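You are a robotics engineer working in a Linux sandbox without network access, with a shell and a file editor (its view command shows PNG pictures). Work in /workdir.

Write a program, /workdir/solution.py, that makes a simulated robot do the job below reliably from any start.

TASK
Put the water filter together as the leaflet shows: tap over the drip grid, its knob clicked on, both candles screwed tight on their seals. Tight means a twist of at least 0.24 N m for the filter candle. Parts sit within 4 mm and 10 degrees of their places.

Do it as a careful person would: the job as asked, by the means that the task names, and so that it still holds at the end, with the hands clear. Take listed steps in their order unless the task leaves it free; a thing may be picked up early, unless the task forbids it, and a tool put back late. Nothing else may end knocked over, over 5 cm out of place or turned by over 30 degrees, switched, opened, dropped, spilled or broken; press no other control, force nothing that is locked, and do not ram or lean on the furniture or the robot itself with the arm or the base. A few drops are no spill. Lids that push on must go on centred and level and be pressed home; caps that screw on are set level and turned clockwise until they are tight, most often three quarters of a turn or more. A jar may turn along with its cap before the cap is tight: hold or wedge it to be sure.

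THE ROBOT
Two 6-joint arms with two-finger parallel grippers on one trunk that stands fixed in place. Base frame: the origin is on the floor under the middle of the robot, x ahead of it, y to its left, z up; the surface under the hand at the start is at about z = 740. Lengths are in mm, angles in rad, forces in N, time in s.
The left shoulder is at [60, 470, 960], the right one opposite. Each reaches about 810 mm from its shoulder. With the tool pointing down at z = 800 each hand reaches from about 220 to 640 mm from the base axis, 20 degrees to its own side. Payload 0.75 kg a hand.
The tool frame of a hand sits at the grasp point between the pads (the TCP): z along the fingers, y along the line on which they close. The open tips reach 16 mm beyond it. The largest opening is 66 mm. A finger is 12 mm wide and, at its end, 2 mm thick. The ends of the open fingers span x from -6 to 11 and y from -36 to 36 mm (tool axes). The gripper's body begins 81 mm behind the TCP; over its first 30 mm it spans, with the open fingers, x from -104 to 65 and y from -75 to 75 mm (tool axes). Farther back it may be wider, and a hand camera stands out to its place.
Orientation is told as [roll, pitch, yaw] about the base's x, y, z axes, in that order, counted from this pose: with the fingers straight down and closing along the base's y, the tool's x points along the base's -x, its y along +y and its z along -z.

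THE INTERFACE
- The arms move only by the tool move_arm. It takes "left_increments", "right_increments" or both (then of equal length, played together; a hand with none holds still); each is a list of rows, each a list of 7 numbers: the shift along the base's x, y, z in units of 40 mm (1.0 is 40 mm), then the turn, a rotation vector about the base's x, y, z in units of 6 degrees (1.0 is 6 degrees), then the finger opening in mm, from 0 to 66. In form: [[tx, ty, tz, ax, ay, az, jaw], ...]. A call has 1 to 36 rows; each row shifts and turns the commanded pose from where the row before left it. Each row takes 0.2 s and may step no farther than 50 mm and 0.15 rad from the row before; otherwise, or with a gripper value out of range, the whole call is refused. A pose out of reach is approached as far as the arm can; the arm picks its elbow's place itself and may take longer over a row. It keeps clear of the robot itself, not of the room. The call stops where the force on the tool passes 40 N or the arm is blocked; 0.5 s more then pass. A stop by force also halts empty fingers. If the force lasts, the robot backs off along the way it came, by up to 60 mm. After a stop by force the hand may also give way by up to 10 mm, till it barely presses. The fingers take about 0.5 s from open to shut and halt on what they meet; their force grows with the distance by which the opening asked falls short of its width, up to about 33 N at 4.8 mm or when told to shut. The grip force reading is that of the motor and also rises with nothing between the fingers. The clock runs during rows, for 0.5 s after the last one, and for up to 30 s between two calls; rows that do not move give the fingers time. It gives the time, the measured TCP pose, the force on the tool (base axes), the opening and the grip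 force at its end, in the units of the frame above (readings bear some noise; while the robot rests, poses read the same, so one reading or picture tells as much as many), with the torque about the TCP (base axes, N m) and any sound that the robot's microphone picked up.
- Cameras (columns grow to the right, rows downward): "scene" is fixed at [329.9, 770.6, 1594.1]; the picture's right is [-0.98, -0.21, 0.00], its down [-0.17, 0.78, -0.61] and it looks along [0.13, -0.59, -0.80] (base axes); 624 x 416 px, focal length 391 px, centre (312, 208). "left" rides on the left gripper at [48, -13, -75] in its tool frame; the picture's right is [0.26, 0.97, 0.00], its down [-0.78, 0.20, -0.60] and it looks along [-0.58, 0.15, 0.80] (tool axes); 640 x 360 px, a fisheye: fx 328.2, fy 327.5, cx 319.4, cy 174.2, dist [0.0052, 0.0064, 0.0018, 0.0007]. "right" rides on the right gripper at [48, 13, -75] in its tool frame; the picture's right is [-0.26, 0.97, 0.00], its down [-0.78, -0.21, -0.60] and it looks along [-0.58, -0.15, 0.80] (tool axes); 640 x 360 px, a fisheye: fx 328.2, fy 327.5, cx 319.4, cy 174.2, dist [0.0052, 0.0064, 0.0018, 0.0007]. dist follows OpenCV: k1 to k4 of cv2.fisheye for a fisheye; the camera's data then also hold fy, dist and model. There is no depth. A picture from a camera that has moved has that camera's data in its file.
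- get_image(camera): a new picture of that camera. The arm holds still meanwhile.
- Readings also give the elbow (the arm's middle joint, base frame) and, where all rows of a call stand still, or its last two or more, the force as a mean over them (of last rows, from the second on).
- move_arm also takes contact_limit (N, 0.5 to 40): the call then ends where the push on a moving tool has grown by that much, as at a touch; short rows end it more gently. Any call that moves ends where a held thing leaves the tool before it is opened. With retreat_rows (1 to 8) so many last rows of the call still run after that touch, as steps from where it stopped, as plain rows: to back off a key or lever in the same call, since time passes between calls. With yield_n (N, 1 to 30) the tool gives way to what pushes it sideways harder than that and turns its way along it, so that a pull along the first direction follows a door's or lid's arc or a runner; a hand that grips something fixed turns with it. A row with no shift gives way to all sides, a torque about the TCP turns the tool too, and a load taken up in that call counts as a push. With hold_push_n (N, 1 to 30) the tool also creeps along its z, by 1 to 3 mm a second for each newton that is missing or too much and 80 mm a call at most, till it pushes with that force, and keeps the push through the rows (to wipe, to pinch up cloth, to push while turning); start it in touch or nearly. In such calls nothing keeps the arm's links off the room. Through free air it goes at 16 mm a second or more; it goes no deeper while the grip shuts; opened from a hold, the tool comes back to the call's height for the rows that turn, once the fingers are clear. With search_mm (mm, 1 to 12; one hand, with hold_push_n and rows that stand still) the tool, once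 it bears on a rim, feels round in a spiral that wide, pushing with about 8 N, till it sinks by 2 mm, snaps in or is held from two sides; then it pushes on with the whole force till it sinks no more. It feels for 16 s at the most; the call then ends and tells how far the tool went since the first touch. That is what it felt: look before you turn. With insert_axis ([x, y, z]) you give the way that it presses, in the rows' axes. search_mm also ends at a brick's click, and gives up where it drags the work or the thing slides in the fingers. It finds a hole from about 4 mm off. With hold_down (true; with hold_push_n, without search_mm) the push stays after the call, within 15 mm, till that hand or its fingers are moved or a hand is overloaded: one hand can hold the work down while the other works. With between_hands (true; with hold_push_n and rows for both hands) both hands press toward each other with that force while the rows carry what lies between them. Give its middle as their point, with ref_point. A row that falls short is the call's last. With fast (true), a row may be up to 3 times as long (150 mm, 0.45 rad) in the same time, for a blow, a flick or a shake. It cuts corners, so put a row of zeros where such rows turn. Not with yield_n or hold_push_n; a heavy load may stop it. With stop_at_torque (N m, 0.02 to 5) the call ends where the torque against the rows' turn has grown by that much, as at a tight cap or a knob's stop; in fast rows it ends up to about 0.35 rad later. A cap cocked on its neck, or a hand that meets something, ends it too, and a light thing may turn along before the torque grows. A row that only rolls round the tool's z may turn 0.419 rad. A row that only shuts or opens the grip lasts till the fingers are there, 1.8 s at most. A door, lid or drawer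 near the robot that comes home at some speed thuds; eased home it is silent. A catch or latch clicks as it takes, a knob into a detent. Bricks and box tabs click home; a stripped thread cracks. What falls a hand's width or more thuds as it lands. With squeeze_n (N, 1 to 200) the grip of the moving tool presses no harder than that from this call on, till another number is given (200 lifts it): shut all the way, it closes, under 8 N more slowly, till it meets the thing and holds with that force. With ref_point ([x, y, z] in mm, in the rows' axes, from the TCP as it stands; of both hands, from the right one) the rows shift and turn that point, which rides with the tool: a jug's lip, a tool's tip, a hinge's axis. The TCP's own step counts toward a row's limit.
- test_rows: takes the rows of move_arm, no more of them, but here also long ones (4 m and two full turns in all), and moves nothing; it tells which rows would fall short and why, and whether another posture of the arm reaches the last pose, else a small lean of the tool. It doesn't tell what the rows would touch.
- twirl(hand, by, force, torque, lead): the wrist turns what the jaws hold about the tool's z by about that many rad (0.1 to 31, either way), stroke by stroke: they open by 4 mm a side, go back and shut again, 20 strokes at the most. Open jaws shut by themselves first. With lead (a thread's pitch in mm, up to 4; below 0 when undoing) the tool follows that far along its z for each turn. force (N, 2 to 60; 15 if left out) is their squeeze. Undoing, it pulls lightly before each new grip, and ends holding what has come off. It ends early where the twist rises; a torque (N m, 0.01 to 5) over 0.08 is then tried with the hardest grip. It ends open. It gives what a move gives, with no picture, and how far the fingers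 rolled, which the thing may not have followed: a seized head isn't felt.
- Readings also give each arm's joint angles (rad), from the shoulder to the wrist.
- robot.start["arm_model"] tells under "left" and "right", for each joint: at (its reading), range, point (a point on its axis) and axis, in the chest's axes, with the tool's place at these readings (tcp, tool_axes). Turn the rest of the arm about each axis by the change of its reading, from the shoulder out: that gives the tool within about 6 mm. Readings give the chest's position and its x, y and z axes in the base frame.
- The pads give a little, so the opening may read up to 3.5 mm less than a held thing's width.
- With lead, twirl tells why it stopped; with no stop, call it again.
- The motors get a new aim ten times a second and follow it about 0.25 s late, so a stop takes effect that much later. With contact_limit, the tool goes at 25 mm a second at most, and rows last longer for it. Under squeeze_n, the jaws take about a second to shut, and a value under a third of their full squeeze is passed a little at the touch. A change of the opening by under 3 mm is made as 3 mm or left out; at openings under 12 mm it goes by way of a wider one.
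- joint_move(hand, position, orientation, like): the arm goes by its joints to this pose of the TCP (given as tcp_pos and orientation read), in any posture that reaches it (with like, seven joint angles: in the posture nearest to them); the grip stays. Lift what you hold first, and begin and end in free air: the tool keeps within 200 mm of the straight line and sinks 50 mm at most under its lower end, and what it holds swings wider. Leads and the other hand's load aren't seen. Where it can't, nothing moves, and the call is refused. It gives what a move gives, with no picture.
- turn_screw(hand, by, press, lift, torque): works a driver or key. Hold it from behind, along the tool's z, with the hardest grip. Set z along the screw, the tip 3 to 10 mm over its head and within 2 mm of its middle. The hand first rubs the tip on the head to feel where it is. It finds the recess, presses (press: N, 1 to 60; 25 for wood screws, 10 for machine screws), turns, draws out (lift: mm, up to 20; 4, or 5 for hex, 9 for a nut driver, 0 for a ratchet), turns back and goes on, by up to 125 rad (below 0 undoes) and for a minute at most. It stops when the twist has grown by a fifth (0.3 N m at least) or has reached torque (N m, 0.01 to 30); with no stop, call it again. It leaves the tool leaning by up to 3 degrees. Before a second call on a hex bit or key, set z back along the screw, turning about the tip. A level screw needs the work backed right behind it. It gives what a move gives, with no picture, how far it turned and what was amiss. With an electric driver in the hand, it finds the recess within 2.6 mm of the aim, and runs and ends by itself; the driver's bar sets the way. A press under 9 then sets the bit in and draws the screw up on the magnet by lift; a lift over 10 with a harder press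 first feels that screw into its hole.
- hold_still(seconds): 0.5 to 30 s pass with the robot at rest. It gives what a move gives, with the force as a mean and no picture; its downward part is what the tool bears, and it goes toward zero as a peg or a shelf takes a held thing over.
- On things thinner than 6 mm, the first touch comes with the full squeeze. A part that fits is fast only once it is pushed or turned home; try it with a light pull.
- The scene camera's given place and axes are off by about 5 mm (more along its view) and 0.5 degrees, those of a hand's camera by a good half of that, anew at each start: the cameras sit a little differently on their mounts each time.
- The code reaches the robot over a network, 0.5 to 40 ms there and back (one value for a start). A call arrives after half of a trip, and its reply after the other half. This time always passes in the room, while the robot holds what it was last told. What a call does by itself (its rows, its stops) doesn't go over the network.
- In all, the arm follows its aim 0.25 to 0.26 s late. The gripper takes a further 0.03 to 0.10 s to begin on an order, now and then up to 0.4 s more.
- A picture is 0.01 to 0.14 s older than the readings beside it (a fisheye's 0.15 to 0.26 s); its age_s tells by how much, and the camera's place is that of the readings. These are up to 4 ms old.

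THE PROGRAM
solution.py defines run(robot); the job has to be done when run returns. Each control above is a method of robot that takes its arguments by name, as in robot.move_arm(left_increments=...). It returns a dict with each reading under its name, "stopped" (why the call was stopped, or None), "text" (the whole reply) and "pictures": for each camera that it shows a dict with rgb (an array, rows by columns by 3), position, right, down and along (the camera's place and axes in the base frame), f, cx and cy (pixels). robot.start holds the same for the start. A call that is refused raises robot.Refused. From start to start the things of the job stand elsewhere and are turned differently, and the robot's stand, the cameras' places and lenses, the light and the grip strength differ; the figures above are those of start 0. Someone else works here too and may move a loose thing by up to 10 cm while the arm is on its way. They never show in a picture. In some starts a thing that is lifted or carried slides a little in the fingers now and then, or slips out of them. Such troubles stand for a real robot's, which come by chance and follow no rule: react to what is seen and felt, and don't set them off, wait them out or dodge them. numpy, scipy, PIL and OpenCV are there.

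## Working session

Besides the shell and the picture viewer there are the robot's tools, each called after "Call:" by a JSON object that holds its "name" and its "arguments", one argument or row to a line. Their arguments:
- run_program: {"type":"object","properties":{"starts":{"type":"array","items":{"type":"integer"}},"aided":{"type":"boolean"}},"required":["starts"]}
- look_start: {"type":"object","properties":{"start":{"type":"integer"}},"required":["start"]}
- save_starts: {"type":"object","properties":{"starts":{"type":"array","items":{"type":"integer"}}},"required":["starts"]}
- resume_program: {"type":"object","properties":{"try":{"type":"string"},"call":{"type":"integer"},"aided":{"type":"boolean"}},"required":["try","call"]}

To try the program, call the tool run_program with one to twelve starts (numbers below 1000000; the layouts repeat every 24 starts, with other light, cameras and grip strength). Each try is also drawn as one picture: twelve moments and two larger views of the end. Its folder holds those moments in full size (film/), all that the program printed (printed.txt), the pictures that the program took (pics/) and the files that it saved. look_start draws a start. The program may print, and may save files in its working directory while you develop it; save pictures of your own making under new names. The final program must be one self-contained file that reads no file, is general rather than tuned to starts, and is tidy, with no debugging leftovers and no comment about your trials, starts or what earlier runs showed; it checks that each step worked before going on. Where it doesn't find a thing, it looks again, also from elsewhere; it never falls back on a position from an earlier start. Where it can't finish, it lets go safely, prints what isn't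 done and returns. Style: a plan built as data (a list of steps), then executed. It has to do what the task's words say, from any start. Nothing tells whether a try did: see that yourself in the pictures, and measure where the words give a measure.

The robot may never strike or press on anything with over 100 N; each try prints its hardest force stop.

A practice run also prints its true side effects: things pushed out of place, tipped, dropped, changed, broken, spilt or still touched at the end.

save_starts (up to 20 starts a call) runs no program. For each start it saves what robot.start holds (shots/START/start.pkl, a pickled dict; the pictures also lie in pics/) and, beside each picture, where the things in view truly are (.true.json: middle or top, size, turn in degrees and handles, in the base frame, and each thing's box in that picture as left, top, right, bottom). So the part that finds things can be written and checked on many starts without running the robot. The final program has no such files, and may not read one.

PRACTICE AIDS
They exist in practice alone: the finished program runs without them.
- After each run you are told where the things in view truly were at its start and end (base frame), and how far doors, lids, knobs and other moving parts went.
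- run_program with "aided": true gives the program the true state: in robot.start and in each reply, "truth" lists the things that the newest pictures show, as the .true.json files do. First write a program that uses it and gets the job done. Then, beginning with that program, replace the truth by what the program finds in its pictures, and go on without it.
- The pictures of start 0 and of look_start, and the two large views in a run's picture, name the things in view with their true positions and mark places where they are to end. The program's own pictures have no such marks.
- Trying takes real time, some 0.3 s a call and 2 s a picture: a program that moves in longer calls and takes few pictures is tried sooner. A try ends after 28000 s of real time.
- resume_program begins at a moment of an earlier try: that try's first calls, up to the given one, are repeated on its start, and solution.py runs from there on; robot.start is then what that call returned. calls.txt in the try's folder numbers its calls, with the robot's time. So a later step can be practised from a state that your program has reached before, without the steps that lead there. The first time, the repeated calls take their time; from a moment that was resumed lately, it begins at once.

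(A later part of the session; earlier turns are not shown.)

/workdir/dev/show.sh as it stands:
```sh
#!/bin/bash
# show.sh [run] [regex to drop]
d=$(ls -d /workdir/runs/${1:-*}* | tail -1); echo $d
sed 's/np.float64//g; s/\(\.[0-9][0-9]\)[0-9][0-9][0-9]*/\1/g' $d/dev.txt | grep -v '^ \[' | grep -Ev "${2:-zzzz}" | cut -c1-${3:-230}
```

Call:
{"name": "run_program", "arguments": {
  "starts": [4,5,6,7,8,9],
  "aided": true
}}

```text
start 4: the program ran to its end; ended at 889 s after 371 calls; force stops 5, the hardest at 44 N; side effects: wf knob is still touched; picture: runs/022_start4/film.png
truly, at the start (base frame, mm): filter stand middle [572.0, 76.0, 776.0], turned -88.0 degrees; drip grid middle [352.0, 203.0, 749.0], turned 108.0 degrees; tap tank middle [657.0, 322.0, 799.0], turned -90.0 degrees; stone cage middle [470.0, 241.0, 774.0], turned 53.0 degrees; middle dish middle [427.0, 506.0, 756.0], turned 94.0 degrees; carbon cartridge middle [691.0, 468.0, 765.0], turned 100.0 degrees; candle tank middle [667.0, -162.0, 788.0], turned -93.0 degrees; filter lid middle [439.0, -253.0, 762.0], turned 78.0 degrees; rubber seal middle [342.0, 125.0, 744.0], turned 66.0 degrees; rubber seal middle [390.0, -4.0, 744.0], turned 120.0 degrees; tap knob middle [454.0, 346.0, 749.0], turned 121.0 degrees; filter candle middle [434.0, -87.0, 776.0], turned 89.0 degrees; filter candle middle [623.0, -346.0, 776.0], turned 97.0 degrees
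truly, at the end (base frame, mm): filter stand middle [351.0, -133.0, 776.0], turned -91.0 degrees; drip grid middle [256.0, -132.0, 755.0], turned 134.0 degrees; tap tank middle [358.0, -129.0, 861.0], turned -102.0 degrees; stone cage middle [353.0, -488.0, 774.0], turned 23.0 degrees; middle dish middle [427.0, 506.0, 756.0], turned 94.0 degrees; carbon cartridge middle [691.0, 468.0, 765.0], turned 100.0 degrees; candle tank middle [667.0, -162.0, 788.0], turned -93.0 degrees; filter lid middle [447.0, -353.0, 762.0], turned 78.0 degrees; rubber seal middle [570.0, -277.0, 744.0], turned -8.0 degrees; rubber seal middle [317.0, 69.0, 744.0], turned 119.0 degrees; tap knob middle [333.0, 466.0, 994.0], turned -81.0 degrees; filter candle middle [593.0, -448.0, 776.0], turned 74.0 degrees; filter candle middle [623.0, -346.0, 776.0], turned 97.0 degrees
Trouble in 'click the knob on the tap': the left hand was stopped (stopped in row 8 (left hand): the force on the tool passed its limit at 40 N (the readings are from after the stop); the commanded pose is now the measured one)
Trouble in 'click the knob on the tap': the left hand was stopped (stopped in row 8 (left hand): the force on the tool passed its limit at 44 N (the readings are from after the stop); the commanded pose is now the measured one)
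Trouble in 'click the knob on the tap': the left hand was stopped (stopped in row 8 (left hand): the force on the tool passed its limit at 40 N (the readings are from after the stop); the commanded pose is now the measured one)
Trouble in 'click the knob on the tap': the left hand was stopped (stopped in row 7 (left hand): the force on the tool passed its limit at 40 N (the readings are from after the stop); the commanded pose is now the measured one)
Trouble in 'click the knob on the tap': the knob does not click
Trouble in standing down: the right hand was stopped (stopped in row 6 (left hand): the force on the tool passed its limit at 40 N (the readings are from after the stop); the commanded pose is now the measured one)
Not done from click the knob on the tap

start 5: the program ran to its end; ended at 1050 s after 504 calls; force stops 0; side effects: none; picture: runs/022_start5/film.png
truly, at the start (base frame, mm): filter stand middle [600.0, 89.0, 776.0], turned -83.0 degrees; drip grid middle [385.0, 89.0, 749.0], turned 81.0 degrees; tap tank middle [672.0, 323.0, 799.0], turned -90.0 degrees; stone cage middle [447.0, 312.0, 774.0], turned 87.0 degrees; middle dish middle [418.0, 501.0, 756.0], turned 92.0 degrees; carbon cartridge middle [692.0, 485.0, 765.0], turned 59.0 degrees; candle tank middle [672.0, -168.0, 788.0], turned -89.0 degrees; filter lid middle [436.0, -259.0, 762.0], turned 90.0 degrees; rubber seal middle [414.0, 1.0, 744.0], turned 86.0 degrees; rubber seal middle [343.0, -48.0, 744.0], turned 92.0 degrees; tap knob middle [364.0, 311.0, 749.0], turned 118.0 degrees; filter candle middle [445.0, -93.0, 776.0], turned 61.0 degrees; filter candle middle [582.0, -340.0, 776.0], turned 80.0 degrees
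truly, at the end (base frame, mm): filter stand middle [349.0, -129.0, 776.0], turned -81.0 degrees; drip grid middle [255.0, -145.0, 755.0], turned 112.0 degrees; tap tank middle [355.0, -127.0, 861.0], turned -82.0 degrees; stone cage middle [381.0, -124.0, 848.0], turned 83.0 degrees; middle dish middle [380.0, -124.0, 928.0], turned -72.0 degrees; carbon cartridge middle [380.0, -125.0, 909.0], turned 43.0 degrees; candle tank middle [380.0, -125.0, 983.0], turned -80.0 degrees; filter lid middle [380.0, -125.0, 1045.0], turned 89.0 degrees; tap knob middle [254.0, -141.0, 859.0], turned 163.0 degrees; filter candle middle [387.0, -166.0, 992.0], turned 65.0 degrees

start 6: the program ran to its end; ended at 1101 s after 530 calls; force stops 0; side effects: none; picture: runs/022_start6/film.png
truly, at the start (base frame, mm): filter stand middle [594.0, 121.0, 776.0], turned -86.0 degrees; drip grid middle [350.0, 179.0, 749.0], turned 86.0 degrees; tap tank middle [657.0, 340.0, 799.0], turned -87.0 degrees; stone cage middle [479.0, 344.0, 774.0], turned 88.0 degrees; middle dish middle [403.0, 494.0, 756.0], turned 93.0 degrees; carbon cartridge middle [731.0, 506.0, 765.0], turned 71.0 degrees; candle tank middle [671.0, -130.0, 788.0], turned -87.0 degrees; filter lid middle [403.0, -276.0, 762.0], turned 87.0 degrees; rubber seal middle [408.0, 36.0, 744.0], turned 55.0 degrees; rubber seal middle [382.0, -84.0, 744.0], turned 95.0 degrees; tap knob middle [415.0, 330.0, 749.0], turned 121.0 degrees; filter candle middle [481.0, -55.0, 776.0], turned 96.0 degrees; filter candle middle [612.0, -297.0, 776.0], turned 126.0 degrees
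truly, at the end (base frame, mm): filter stand middle [348.0, -140.0, 776.0], turned -90.0 degrees; drip grid middle [254.0, -140.0, 755.0], turned 108.0 degrees; tap tank middle [355.0, -142.0, 861.0], turned -89.0 degrees; stone cage middle [381.0, -142.0, 848.0], turned 56.0 degrees; middle dish middle [380.0, -143.0, 928.0], turned -74.0 degrees; carbon cartridge middle [380.0, -143.0, 909.0], turned 37.0 degrees; candle tank middle [379.0, -144.0, 983.0], turned -85.0 degrees; filter lid middle [379.0, -144.0, 1045.0], turned 86.0 degrees; rubber seal middle [383.0, -186.0, 951.0], turned 165.0 degrees; tap knob middle [253.0, -143.0, 859.0], turned 162.0 degrees; filter candle middle [376.0, -102.0, 992.0], turned 128.0 degrees

start 7: the program ran to its end; ended at 1134 s after 540 calls; force stops 0; side effects: none; picture: runs/022_start7/film.png
truly, at the start (base frame, mm): filter stand middle [585.0, 80.0, 776.0], turned -92.0 degrees; drip grid middle [375.0, 216.0, 749.0], turned 83.0 degrees; tap tank middle [654.0, 339.0, 799.0], turned -91.0 degrees; stone cage middle [487.0, 239.0, 774.0], turned 96.0 degrees; middle dish middle [418.0, 444.0, 756.0], turned 89.0 degrees; carbon cartridge middle [645.0, 489.0, 765.0], turned 89.0 degrees; candle tank middle [669.0, -167.0, 788.0], turned -88.0 degrees; filter lid middle [435.0, -291.0, 762.0], turned 105.0 degrees; rubber seal middle [372.0, 53.0, 744.0], turned 79.0 degrees; rubber seal middle [369.0, -66.0, 744.0], turned 73.0 degrees; tap knob middle [349.0, 302.0, 749.0], turned 83.0 degrees; filter candle middle [484.0, -74.0, 776.0], turned 96.0 degrees; filter candle middle [642.0, -311.0, 776.0], turned 91.0 degrees
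truly, at the end (base frame, mm): filter stand middle [348.0, -121.0, 776.0], turned -95.0 degrees; drip grid middle [253.0, -113.0, 755.0], turned 77.0 degrees; tap tank middle [357.0, -123.0, 861.0], turned -92.0 degrees; stone cage middle [382.0, -124.0, 848.0], turned 96.0 degrees; middle dish middle [384.0, -124.0, 928.0], turned -62.0 degrees; carbon cartridge middle [384.0, -124.0, 909.0], turned 74.0 degrees; candle tank middle [385.0, -125.0, 983.0], turned -94.0 degrees; filter lid middle [385.0, -126.0, 1045.0], turned 106.0 degrees; tap knob middle [255.0, -120.0, 859.0], turned 128.0 degrees; filter candle middle [382.0, -167.0, 992.0], turned 118.0 degrees
Trouble in 'hang the cartridge in the dish': the cartridge is not where it was

start 8: the program ran to its end; ended at 1178 s after 549 calls; force stops 2, the hardest at 40 N; side effects: none; picture: runs/022_start8/film.png
truly, at the start (base frame, mm): filter stand middle [567.0, 77.0, 776.0], turned -79.0 degrees; drip grid middle [365.0, 104.0, 749.0], turned 63.0 degrees; tap tank middle [664.0, 365.0, 799.0], turned -88.0 degrees; stone cage middle [457.0, 294.0, 774.0], turned 94.0 degrees; middle dish middle [434.0, 454.0, 756.0], turned 85.0 degrees; carbon cartridge middle [725.0, 524.0, 765.0], turned 81.0 degrees; candle tank middle [682.0, -160.0, 788.0], turned -89.0 degrees; filter lid middle [438.0, -295.0, 762.0], turned 94.0 degrees; rubber seal middle [345.0, 25.0, 744.0], turned 82.0 degrees; rubber seal middle [337.0, -75.0, 744.0], turned 99.0 degrees; tap knob middle [363.0, 182.0, 749.0], turned 85.0 degrees; filter candle middle [465.0, -113.0, 776.0], turned 84.0 degrees; filter candle middle [603.0, -337.0, 776.0], turned 109.0 degrees
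truly, at the end (base frame, mm): filter stand middle [349.0, -129.0, 776.0], turned -78.0 degrees; drip grid middle [256.0, -149.0, 755.0], turned 94.0 degrees; tap tank middle [356.0, -126.0, 861.0], turned -78.0 degrees; stone cage middle [382.0, -120.0, 848.0], turned 94.0 degrees; middle dish middle [380.0, -120.0, 928.0], turned -65.0 degrees; carbon cartridge middle [380.0, -119.0, 909.0], turned 50.0 degrees; candle tank middle [379.0, -119.0, 983.0], turned -72.0 degrees; filter lid middle [378.0, -119.0, 1045.0], turned 93.0 degrees; tap knob middle [256.0, -148.0, 859.0], turned 144.0 degrees; filter candle middle [366.0, -79.0, 992.0], turned 79.0 degrees
Trouble in 'draw the stand within reach of both hands': the candle 1 is not where it was
Trouble in 'set the tap tank on the stand, its tap over the grid': the stand is not where it was
Trouble in 'set the candle tank on the dish': the right hand was stopped (stopped in row 12 (right hand): the force on the tool passed its limit at 40 N (the readings are from after the stop); the commanded pose is now the measured one)
Trouble in 'set the candle tank on the dish': the right hand was stopped (stopped in row 11 (right hand): the force on the tool passed its limit at 40 N (the readings are from after the stop); the commanded pose is now the measured one)

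start 9: the program ran to its end; ended at 1467 s after 598 calls; force stops 0; side effects: none; picture: runs/022_start9/film.png
truly, at the start (base frame, mm): filter stand middle [591.0, 91.0, 776.0], turned -80.0 degrees; drip grid middle [389.0, 165.0, 749.0], turned 110.0 degrees; tap tank middle [665.0, 315.0, 799.0], turned -91.0 degrees; stone cage middle [469.0, 282.0, 774.0], turned 73.0 degrees; middle dish middle [416.0, 447.0, 756.0], turned 92.0 degrees; carbon cartridge middle [600.0, 522.0, 765.0], turned 93.0 degrees; candle tank middle [678.0, -144.0, 788.0], turned -98.0 degrees; filter lid middle [441.0, -245.0, 762.0], turned 78.0 degrees; rubber seal middle [336.0, 42.0, 744.0], turned 64.0 degrees; rubber seal middle [370.0, -42.0, 744.0], turned 88.0 degrees; tap knob middle [337.0, 245.0, 749.0], turned 100.0 degrees; filter candle middle [460.0, -87.0, 776.0], turned 102.0 degrees; filter candle middle [602.0, -328.0, 776.0], turned 72.0 degrees
truly, at the end (base frame, mm): filter stand middle [347.0, -134.0, 776.0], turned -79.0 degrees; drip grid middle [254.0, -151.0, 755.0], turned 125.0 degrees; tap tank middle [353.0, -131.0, 861.0], turned -81.0 degrees; stone cage middle [379.0, -127.0, 848.0], turned 44.0 degrees; middle dish middle [378.0, -127.0, 928.0], turned -57.0 degrees; carbon cartridge middle [378.0, -127.0, 909.0], turned 94.0 degrees; candle tank middle [377.0, -126.0, 983.0], turned -77.0 degrees; filter lid middle [425.0, -354.0, 762.0], turned 78.0 degrees; rubber seal middle [387.0, -166.0, 951.0], turned 49.0 degrees; rubber seal middle [368.0, -84.0, 951.0], turned 168.0 degrees; tap knob middle [252.0, -147.0, 859.0], turned 159.0 degrees; filter candle middle [572.0, -433.0, 776.0], turned 87.0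 degrees; filter candle middle [602.0, -328.0, 776.0], turned 72.0 degrees
Trouble in 'draw the stand within reach of both hands': the lid is not where it was
Trouble in 'put a seal on the second stud': the right hand was stopped (stopped in row 36 (right hand): the held thing left the tool; the commanded pose is now the measured one)
Trouble in 'put a seal on the second stud': the seal 2 cannot be found
Trouble in 'put a seal on the second stud': the seal 2 cannot be found
Trouble in 'put a seal on the second stud': the seal 2 cannot be found
Trouble in 'put a seal on the second stud': the seal 2 cannot be found
Not done from put a seal on the second stud
```

```bash
cd /workdir; for s in 4 5 6 7 8 9; do head -1 runs/022_start$s/dev.txt; tail -1 runs/022_start$s/dev.txt | cut -c1-100; done; ls runs/022_start5
```

```text
Sun Dec 27 15:02:27 2026 cpus 2
1735 #371    TRUE filter candle [623.0, -346.0, 776.0] 97.0 0 [740.0, 812.0]
Sun Dec 27 15:02:55 2026 cpus 2
2090 #504    TRUE filter candle [387.0, -166.0, 992.0] 65.0 0 [956.0, 1028.0]
Sun Dec 27 15:02:27 2026 cpus 2
2371 #530    TRUE filter candle [376.0, -102.0, 992.0] 128.0 0 [956.0, 1028.0]
Sun Dec 27 15:02:53 2026 cpus 2
2272 #540    TRUE filter candle [382.0, -167.0, 992.0] 118.0 0 [956.0, 1028.0]
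Sun Dec 27 15:02:26 2026 cpus 2
2491 #549    TRUE filter candle [366.0, -79.0, 992.0] 79.0 0 [956.0, 1028.0]
Sun Dec 27 15:02:27 2026 cpus 2
2742 #598    TRUE filter candle [602.0, -328.0, 776.0] 72.0 0 [740.0, 812.0]
calls.txt
dev.txt
film
film.png
pics
printed.txt
snap
solution.py
state
```

View /workdir/runs/022_start5/film.png

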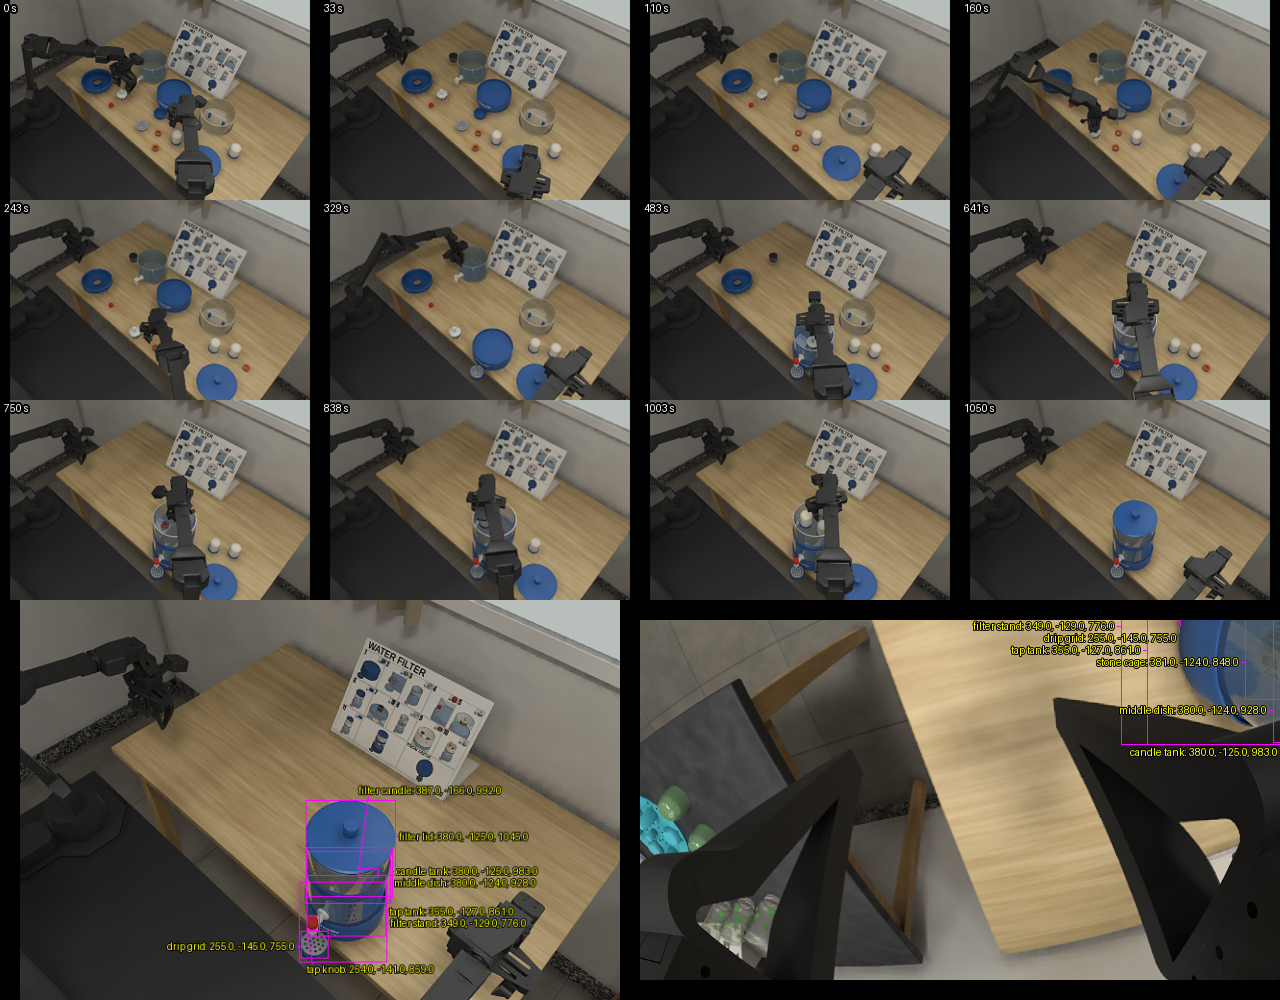

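```bash
cd /workdir; dev/show.sh 022_start5 'zzz' 210 | sed -n '/STEP 9/,/STEP 13/p' | cut -c1-210
```

```text
1203 #281 STEP 9 put a seal on the first stud clock 
1206 #282   look73 s [-0.2  0.  -0.1] [-0. -0.  0.] stand:40/0.52 m0.1 e-0.6,-1.6,0.5; knob:13/0.69 m0.9 e-0.7,-1.6,0.3; dish:13/0.57 m0.2 e-1.3,-1.9,0.2; grid:12/0.76 m0.1 e-0.8,-1.8,0.5; candle tank:7/0.44 m0
1206 #282 SEEK []
1206 #282 INSERT seal 1
1206 #282 PICK seal 1 Grasp(hand='right', bearing=4.97, side=1, lean=0.13)
1215 #283   mv r 29 [ 559 -424  789] err [-3.6  0.1 -2.9] [ 0  1 10  3 -1  0] F [-9 -1 -3] w 51.9  
1218 #284   look74 right [-0.5  0.5 -0.3] [0. 2. 1.] seal 1:136/0.78 m0.8 e-1.5,-1.0,-0.2
1220 #285   mv r 4 [ 561 -423  770] err [ 0.9 -0.2  0.8] [ 0  0 -3 -2  2  1] F [-6 -1 -1] w 51.9  
1222 #286   mv r 3 [ 561 -423  758] err [-0.3 -0.3 -0.7] [-1  1  0  0  0  1] F [-6  0 -1] w 51.9  
1230 #288   mv r 4 [ 561 -423  780] err [-0.2  0.2 -2.8] [ 0  8 -5  2  3 -4] F [ 5  0 -3] w 31.5  
1233 #289   look75 right [ 0.2  0.  -0.1] [-0. -1. -0.] seal 1*:131/0.73 m1.5 e-0.7,-0.3,-1.3
1252 #291   mv r 41 [ 376  -86 1017] err [-0.1  0.4  0.6] [ 0 -2  2  1 -3  1] F [ 0  0 -2] w 31.5  
1255 #292   look76 right [-0.2  0.2 -0.2] [-0.  0.  1.] dish:140/0.45 m0.1 e-1.2,-2.0,0.2; seal 1*:132/0.66 m2.9 e-0.2,-1.9,-1.0 t0.5/1; candle tank:103/0.61 m0.6 e-0.7,-2.0,0.8; cartridge:33/0.32 m0.4 e-0.8,-2
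1259 #293   mv r 3 [ 376  -86 1006] err [-0.7 -0.6  1. ] [ 0 -2 -1  2  5  2] F [ -7 -10  -6] w 31.5  
1262 #294   look77 right [ 0.1  0.  -0.2] [-0. -0. -0.] dish:134/0.44 m0.1 e-1.2,-2.0,0.3; seal 1*:131/0.69 m0.3 e0.2,-1.5,-1.4 t0.2/1; candle tank:78/0.53 m0.1 e-0.7,-1.9,0.8; cartridge:41/0.32 m0.1 e-0.8,-2.1
1266 #295   mv r 1 [ 376  -86 1005] err [ 0.5 -0.3 -1.1] [ 0  2  1 -4 -1  0] F [-3 -4 -2] w 31.5  
1269 #296   mv r 1 [ 376  -86 1005] err [ 0.3  0.7 -0.6] [ 1  1  1 -1 -5  0] F [10 11  5] w 31.5  
1272 #297   mv r 1 [ 375  -87 1004] err [-0.3  0.5 -1.8] [ 1  0  5  1 -6  2] F [ 0  1 -3] w 31.5  
1275 #298   mv r 1 [ 376  -86 1005] err [-1.1 -0.6 -1.6] [1 1 4 1 2 2] F [-4 -6 -5] w 31.5  
1275 #298 offered [ 1.3 32.5]
1275 #298 LOWER seal 1 [[ 0.87 -0.5   0.  ]
1281 #299   mv r 5 [375 -86 985] err [-0.2  0.8 -0.8] [ 1  0  3  1 -6  0] F [-1 -1  3] w 32.7 push 
1281 #299 lowered [ 0.8 13.2]
1281 #299 LEAVE seal 1
1287 #301   mv r 4 [ 376  -86 1007] err [-0.5  0.2 -0.3] [ 1  1 -1  1  2  3] F [ 2  4 -1] w 42.6  
1293 #303   mv r 9 [376 -85 973] err [ 0.3  0.5 -0.6] [ 0  0  3  0 -6  2] F [1 4 8] w 23.7 push 
1297 #304   mv r 10 [ 376  -85 1052] err [0.  0.3 3.2] [ 0 -5 -3  2 -2 -3] F [3 4 2] w 23.7  
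1300 #305   look78 right [ 0.1 -0.1  0.2] [ 0. -0. -0.] dish:185/0.53 m0.6 e-0.2,-1.4,0.3; candle tank:161/0.69 m1.7 e-0.1,-2.2,0.8; seal 1:70/0.70 m2.2 e-0.2,-2.6,-0.6; cartridge:17/0.20 m0.6 e0.1,-1.5,0.3
1300 #305 FAULT seal 1 0.17 [ 0.8 -1.1] tilt 0.005 yaw -159.1
1300 #305    TRUE candle tank [379.0, -123.0, 983.0] -77.0 0 [935.0, 1031.0]
1300 #305    TRUE rubber seal [370.0, -81.0, 951.0] 120.0 0 [947.0, 956.0]
1300 #305 === STATE 305 before step 10
1300 #305 STEP 10 put a seal on the second stud clock 
1303 #306   look79 s [-0.1 -0.  -0.1] [ 0. -0.  0.] candle tank:31/0.58 m0.1 e0.0,-2.2,0.8; stand:29/0.56 m0.1 e-0.5,-1.3,0.5; dish:20/0.52 m0.1 e-0.1,-1.4,0.3; knob:11/0.73 m0.5 e-0.7,-2.1,0.3; tap tank:6/0.19
1303 #306 SEEK []
1303 #306 INSERT seal 2
1304 #306 PICK seal 2 Grasp(hand='right', bearing=4.97, side=1, lean=-0.13)
1314 #308   mv r 35 [ 367 -515  791] err [-0.7 -1.4 -1. ] [-4  2  2 -2 -4  0] F [ 2 -1 -4] w 51.6  
1317 #309   look80 right [-0.2 -0.2 -0.2] [-0.  1. -0.] 
1320 #310   mv r 4 [ 368 -515  771] err [-0.3  0.9 -0.7] [ 4  3 -1 -2  2  1] F [-2  0 -4] w 51.6  
1322 #311   mv r 3 [ 367 -514  759] err [0.5 0.6 0.4] [ 2 -1  0 -1  0  2] F [-1  1 -1] w 51.6  
1328 #313   mv r 4 [ 368 -514  782] err [ 1.2 -0.5  0.9] [-1 -1 -3  0  2 -5] F [ 5  0 -2] w 32.4  
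1331 #314   look81 right [-0.1 -0.1 -0.1] [-0.  1. -0.] seal 2*:138/0.72 m1.1 e-0.6,-1.8,-1.2
1348 #316   mv r 40 [ 391 -163 1019] err [0.4 2.2 1. ] [ 0  2 -7  5 -1 -3] F [5 6 3] w 32.4  
1352 #317   look82 right [-0.5  0.4 -0. ] [0. 2. 1.] dish:205/0.49 m0.3 e-0.1,-1.8,0.3; seal 2*:137/0.64 m0.6 e-0.4,-1.5,-1.1 t1.1/0; candle tank:115/0.46 m0.1 e-0.0,-2.3,0.8; seal 1:69/0.73 m0.2 e-0.1,-2.8,0.4
1356 #318   mv r 3 [ 392 -163 1006] err [ 0.6 -0.3  1.5] [-1  1 -6 -2  6 -6] F [ 0  1 -1] w 32.4  
1360 #319   look83 right [ 0. -0. -0.] [-0. -0. -0.] dish:210/0.48 m0.1 e-0.1,-1.8,0.3; seal 2*:134/0.65 m0.1 e-0.2,-1.9,-1.3 t0.3/1; candle tank:108/0.40 m0.1 e-0.1,-2.3,0.8; seal 1:71/0.74 m0.0 e-0.1,-2.8,0.4
1363 #320   mv r 2 [ 392 -163 1004] err [ 0.3 -0.9 -0.8] [-4  0  1  5  0 -1] F [ 1  0 -2] w 32.4  
1364 #321   mv r 1 [ 392 -163 1004] err [-0.1  0.8  0.6] [ 3  0 -2 -4  0 -1] F [-2 -2 -4] w 32.4  
1364 #321 offered [ 0.6 34.4]
1364 #321 LOWER seal 2 [[ 0.26 -0.97  0.  ]
1372 #322   mv r 6 [ 392 -163  984] err [-0.8  0.6  0. ] [ 3 -3  5 -2 -5  2] F [0 1 4] w 33.6 push 
1372 #322 lowered [ 0.9 14. ]
1372 #322 LEAVE seal 2
1379 #324   mv r 5 [ 392 -162 1009] err [ 0.1 -0.3  0.4] [ 0 -1  0 -1  0  0] F [-5 -6 -5] w 41.7  
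1382 #326   mv r 1 [ 392 -162 1006] err [-0.4 -0.4 -0.6] [ 1 -1  4 -1 -1  1] F [-7 -8 -7] w 23.7  
1387 #327   mv r 8 [ 392 -162  974] err [ 0.4  0.7 -0.4] [ 1  1 -1 -1 -3  3] F [ 3  3 12] w 23.7 push 
1391 #328   mv r 10 [ 392 -162 1054] err [-0.1  1.4  0.1] [ 2  5 -8  0  4  4] F [9 8 6] w 23.7  
1395 #329   look84 right [-0.2 -0.   0.1] [-0.  1.  0.] dish:221/0.45 m0.5 e0.1,-2.3,0.3; candle tank:212/0.55 m0.5 e0.1,-1.9,0.8; seal 2:76/0.65 m1.7 e-0.0,-2.9,-0.5; seal 1:45/0.73 m0.7 e-0.1,-2.5,0.4; cartri
1395 #329 FAULT seal 2 0.11 [ 0.1 -1. ] tilt 0.010 yaw -114.0
1395 #329    TRUE candle tank [379.0, -124.0, 983.0] -77.0 0 [935.0, 1031.0]
1395 #329    TRUE rubber seal [370.0, -82.0, 951.0] 120.0 0 [947.0, 956.0]
1395 #329    TRUE rubber seal [388.0, -164.0, 951.0] 167.0 0 [947.0, 956.0]
1395 #329 === STATE 329 before step 11
1395 #329 STEP 11 set a candle on the first stud clock 
1399 #330   look85 s [-0.  0. -0.] [-0. -0.  0.] stand:33/0.54 m0.2 e-0.1,-1.1,0.5; candle tank:31/0.43 m0.1 e0.0,-1.8,0.8; dish:24/0.50 m0.1 e0.1,-2.2,0.3; knob:13/0.68 m0.2 e-0.1,-2.3,0.1; seal 1:9/0.70 m0.1 
1399 #330 SEEK []
1399 #330 INSERT candle 1
1399 #330 PICK candle 1 Grasp(hand='right', bearing=5.23, side=1, lean=0.13)
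1408 #332   mv r 30 [ 583 -340  852] err [ 0.8 -0.5  0.2] [ 0 -2  2 -4 -6  4] F [0 0 0] w 65.7  
1411 #333   look86 right [-0.   0.2 -0.2] [ 0. -0.  0.] candle 1:79/0.70 m0.4 e-1.3,-1.2,-0.1
1413 #334   mv r 4 [ 583 -339  832] err [-1.1  1.   1.9] [ 2 -7  6 -1  0  0] F [-12  -2  -2] w 65.7  
1414 #335   mv r 1 [ 583 -339  832] err [ 1.   0.5 -0.4] [ 1  3 -5 -1  0 -1] F [5 1 0] w 65.7  
1417 #336   mv r 5 [ 583 -339  806] err [ 0.  -0.6  0.7] [ 1 -1  0 -5  2  5] F [ 0  0 -1] w 65.7  
1423 #338   mv r 4 [ 583 -339  829] err [-1.  -0.  -4.3] [  0   4   7   2 -10  -2] F [17  4 -4] w 48.9  
1425 #339   look87 right [ 0.  -0.   0.4] [-0. -0.  0.] candle 1*:140/0.70 m1.0 e-1.6,-1.8,1.1 t0.8/1
1443 #341   mv r 39 [ 376  -85 1064] err [ 0.3  0.3 -2.5] [ 0  2  6 -1 -5  4] F [10 16  8] w 48.9  
1447 #342   look88 right [ 0.2 -0.3  0.5] [ 1. -1. -1.] candle tank:174/0.70 m0.1 e-0.0,-1.7,0.7; dish:120/0.65 m0.2 e-0.0,-2.0,0.2; candle 1*:114/0.71 m0.4 e-1.0,-2.7,2.1 t0.3/1; seal 2:27/0.59 m0.4 e-0.3,-2.6
1451 #343   mv r 3 [ 376  -84 1049] err [ 0.7 -1.   1.5] [-1 -4  2 -4 -2 -1] F [ 8 12  4] w 48.9  
1454 #344   look89 right [ 0.3 -0.  -0.3] [-0.  0. -0.] candle tank:151/0.70 m0.1 e-0.1,-1.7,0.7; candle 1*:134/0.74 m0.2 e-0.7,-2.4,1.7 t0.3/1; dish:124/0.58 m0.1 e-0.1,-1.9,0.2; seal 2:30/0.62 m0.2 e-0.5,-2.5
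1458 #345   mv r 1 [ 376  -84 1048] err [-0.3 -1.6  0.7] [-3 -3  3  3  4 -2] F [3 4 0] w 48.9  
1460 #346   mv r 1 [ 376  -84 1048] err [ 0.2 -0.1  0.8] [ 0 -2  2 -2 -2 -1] F [ 1 -2 -5] w 48.9  
1460 #346 offered [ 0.2 25.6]
1460 #346 LOWER candle 1 [[ 0.97 -0.26  0.  ]
1467 #347   mv r 5 [ 376  -84 1032] err [-0.1  0.3  0.6] [ 0 -3  2  0 -4 -4] F [12 18  8] w 48.6 push 
1467 #347 lowered [0.5 9.9]
1467 #347 LEAVE candle 1
1476 #349   mv r 6 [ 375  -84 1078] err [-0.2 -0.1 -2.5] [-1  1  6  2 -2  0] F [ 0  0 -1] w 57.6  
1479 #350   look90 right [0.  0.1 0. ] [ 0. -0.  0.] candle tank:188/0.71 m0.5 e-0.5,-2.6,0.7; dish:144/0.60 m0.1 e-0.2,-1.9,0.3; candle 1:104/0.68 m1.5 e-0.7,-2.7,1.8; seal 2:23/0.53 m0.5 e-1.0,-2.4,0.3; cartr
1479 #350 FAULT candle 1 0.25 [ 0.2 10.1] tilt 0.002 yaw -174.3
1479 #350    TRUE candle tank [380.0, -123.0, 983.0] -78.0 0 [935.0, 1031.0]
1479 #350    TRUE filter candle [538.0, -254.0, 776.0] 60.0 0 [740.0, 812.0]
1479 #350    TRUE filter candle [371.0, -82.0, 1001.0] 96.0 0 [965.0, 1037.0]
1479 #350 === STATE 350 before step 12
1479 #350 STEP 12 screw the first candle tight clock 
1482 #351   look91 s [-0.1  0.  -0.1] [-0. -0.  0.] candle tank:38/0.59 m0.1 e-0.5,-2.6,0.7; stand:25/0.57 m0.1 e-0.2,-1.0,0.5; dish:25/0.49 m0.1 e-0.2,-1.9,0.3; knob:7/0.68 m0.6 e-0.2,-2.8,0.1; grid:6/0.77 m0.
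1482 #351 SEEK []
1492 #352   mv r 18 [ 375  -86 1065] err [ 1.1  1.2 -2.5] [ -2  13 -15   4   7  -3] F [13 16  9] w 60.6  
1495 #353   look92 right [-0.8 -0.8  0.6] [-4.  1. -1.] candle tank:184/0.47 m0.4 e-0.1,-2.4,0.7; candle 1:146/0.67 m1.0 e0.3,-2.5,0.9; dish:140/0.40 m0.4 e0.2,-1.7,0.2; seal 2:51/0.70 m0.5 e-0.6,-2.1,0.2; cart
1498 #354   mv r 2 [ 377  -84 1058] err [-0.3  0.9  0. ] [  0   7 -12   4   8  -2] F [ 8 10  5] w 60.6  
1501 #355   mv r 5 [ 377  -85 1034] err [0.  1.5 0.1] [ 0  5 -8  6  2  0] F [10 15  7] w 60.6  
1502 #356   mv r 1 [ 377  -85 1034] err [ 0.3 -0.8  0.3] [ 0 -4  6 -3 -4  0] F [3 4 0] w 60.6  
1511 #358   mv r 1 [ 376  -85 1034] err [-0.  -0.   0.1] [ 0  0 -1  0  1  0] F [-6 -7  4] w 48.9 push 
1524 #359   roll 5.60 q6 2.767 lag 18 T [-0.01  0.46  0.06] [ 375.3  -84.4 1031.4] 48.9 
1531 #361   roll -5.60 q6 -2.829 lag -3 T [-0.25  0.02 -0.03] [ 374.8  -84.6 1035.4] 55.8 
1535 #362   look93 right [-0.3 -0.2 -0.6] [-2.  3. -1.] candle 1:162/0.56 m1.0 e-0.2,-2.3,1.3; candle tank:133/0.44 m0.9 e-0.4,-2.2,0.7; dish:120/0.35 m0.3 e-0.1,-1.7,0.3; seal 2:44/0.76 m0.8 e-0.7,-0.9,0.2; ca
1538 #363   mv r 1 [ 376  -86 1032] err [-0.5  0.7 -0.3] [  1   7 -10   1   9   0] F [3 4 0] w 55.8  
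1549 #365   mv r 1 [ 376  -85 1032] err [ 0.1 -0.  -0. ] [ 0 -2  3 -1 -3  0] F [12 14 24] w 48.6 push 
1564 #366   roll 5.60 q6 2.766 lag 17 T [ 0.44 -0.27  0.09] [ 375.   -83.8 1029.5] 48.6 
1570 #368   roll -5.60 q6 -2.822 lag -11 T [-0.01 -0.09 -0.02] [ 374.9  -84.5 1029.9] 56.4 
1573 #369   look94 right [-0.3  0.  -0.3] [-1.  1. -0.] candle 1:159/0.55 m1.1 e0.1,-2.3,0.6; candle tank:129/0.45 m3.0 e3.1,-0.7,0.7; dish:117/0.40 m3.1 e2.8,-0.6,0.3; lid:47/0.13 m0.0 e-0.4,-1.7,-0.1; cartrid
1575 #370   mv r 1 [ 377  -85 1029] err [-0.   0.3  0.2] [ 0 -1  1  1 -3 -1] F [4 4 0] w 56.4  
1584 #372   mv r 1 [ 377  -85 1030] err [ 0.1  0.  -0. ] [ 0 -1  1  0 -2  0] F [ 4  4 15] w 48.3 push 
1589 #373   roll 2.75 q6 -0.087 lag 17 T [-0.14 -0.21  0.05] [ 375.2  -85.2 1028.3] 48.3 
1594 #374   roll 1.65 q6 1.563 lag 16 T [-0.42  0.31  0.05] [ 374.5  -83.8 1027.6] 48.3 
1600 #375   roll 0.99 q6 2.550 lag 18 T [-0.06 -0.32  0.06] [ 375.1  -83.7 1027. ] 48.3 
1603 #376   roll 0.22 q6 2.772 lag 11 T [-0.02 -0.34  0.1 ] [ 375.6  -83.8 1026.9] 48.3 
1612 #378   roll -5.60 q6 -2.811 lag -16 T [-0.21  0.11 -0.02] [ 375.6  -84.1 1026.7] 56.4 
1615 #379   look95 right [-0.1  0.  -0.1] [-0.  0.  0.] candle 1:165/0.55 m1.0 e-0.2,-0.9,0.9; candle tank:127/0.41 m0.8 e3.0,-0.5,0.7; dish:120/0.40 m0.2 e3.0,-0.8,0.3; lid:47/0.12 m0.0 e-0.4,-1.7,-0.1; cartri
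1618 #380   mv r 1 [ 377  -85 1027] err [-0.7  0.3  0.5] [ 1  1 -4  0  5 -2] F [-3 -3 -4] w 56.4  
1633 #382   mv r 1 [ 377  -85 1027] err [ 0.1 -0.   0. ] [ 0  2 -4  0  4 -1] F [-10 -13   1] w 48.6 push 
1637 #383   roll 0.51 q6 -2.318 lag 10 T [0.   0.06 0.06] [ 377.5  -86.1 1027.2] 48.6 
1640 #384   roll 0.30 q6 -2.023 lag 19 T [ 0.13 -0.1   0.08] [ 377.5  -86.5 1027.1] 48.6 
1644 #385   roll 0.18 q6 -1.829 lag 7 T [ 0.35 -0.26  0.13] [ 377.3  -86.5 1027.1] 48.6 
1648 #386   roll 0.11 q6 -1.724 lag 12 T [-0.03  0.26  0.05] [ 377.2  -86.6 1027. ] 48.6 
1652 #387   roll 0.08 q6 -1.644 lag 12 T [-0.48  0.54  0.07] [ 377.1  -86.8 1026.9] 48.6 
1655 #388   roll 0.08 q6 -1.563 lag 11 T [-0.52  0.54  0.06] [ 377.   -86.9 1026.9] 48.6 
1658 #389   roll 0.08 q6 -1.483 lag 11 T [-0.5   0.55  0.08] [ 376.9  -86.9 1026.8] 48.6 
1661 #390   roll 0.08 q6 -1.401 lag 9 T [-0.51  0.52  0.07] [ 376.8  -87.  1026.8] 48.6 
1663 #391   roll 0.08 q6 -1.323 lag 11 T [-0.07  0.12  0.06] [ 376.8  -87.  1026.8] 48.6 
1666 #392   roll 0.08 q6 -1.240 lag 8 T [-0.23  0.31  0.07] [ 376.9  -87.  1026.4] 48.6 
1669 #393   roll 0.08 q6 -1.160 lag 8 T [-0.22  0.26  0.08] [ 376.8  -87.  1026.4] 48.6 
1672 #394   roll 0.08 q6 -1.087 lag 15 T [-0.07 -0.02  0.08] [ 376.8  -86.9 1026.4] 48.6 
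1675 #395   roll 0.08 q6 -1.000 lag 8 T [ 0.04 -0.11  0.09] [ 376.7  -86.8 1026.3] 48.6 
1678 #396   roll 0.08 q6 -0.922 lag 10 T [-0.21  0.16  0.07] [ 376.6  -86.8 1026.2] 48.6 
1681 #397   roll 0.08 q6 -0.843 lag 11 T [-0.2   0.28  0.06] [ 376.5  -86.8 1026.2] 48.6 
1683 #398   roll 0.08 q6 -0.762 lag 10 T [-0.2   0.21  0.07] [ 376.4  -86.8 1026.2] 48.6 
1686 #399   roll 0.08 q6 -0.684 lag 12 T [-0.24  0.21  0.07] [ 376.3  -87.  1026.4] 48.6 
1689 #400   roll 0.08 q6 -0.613 lag 21 T [-0.01 -0.05  0.23] [ 376.3  -86.9 1026.4] 48.6 
1692 #401   roll 0.08 q6 -0.548 lag 36 T [-0.25  0.27  0.43] [ 376.1  -86.7 1026.4] 48.6 
1701 #403   mv r 7 [ 376  -87 1077] err [-0.2 -1.6  1.7] [ -1 -11  14  -2  -6   1] F [ -9 -12 -10] w 55.8  
1703 #404   look96 right [ 0.4  0.  -0.2] [ 0. -1. -1.] candle tank:149/0.68 m3.3 e-1.0,-3.0,0.7; dish:148/0.50 m3.3 e-0.1,-1.9,0.3; candle 1:117/0.75 m1.1 e-0.9,-3.6,1.6; cartridge:14/0.28 m3.3 e0.3,-2.0,0.4
1703 #404 === STATE 404 before step 13
1703 #404 STEP 13 set a candle on the second stud clock 
```

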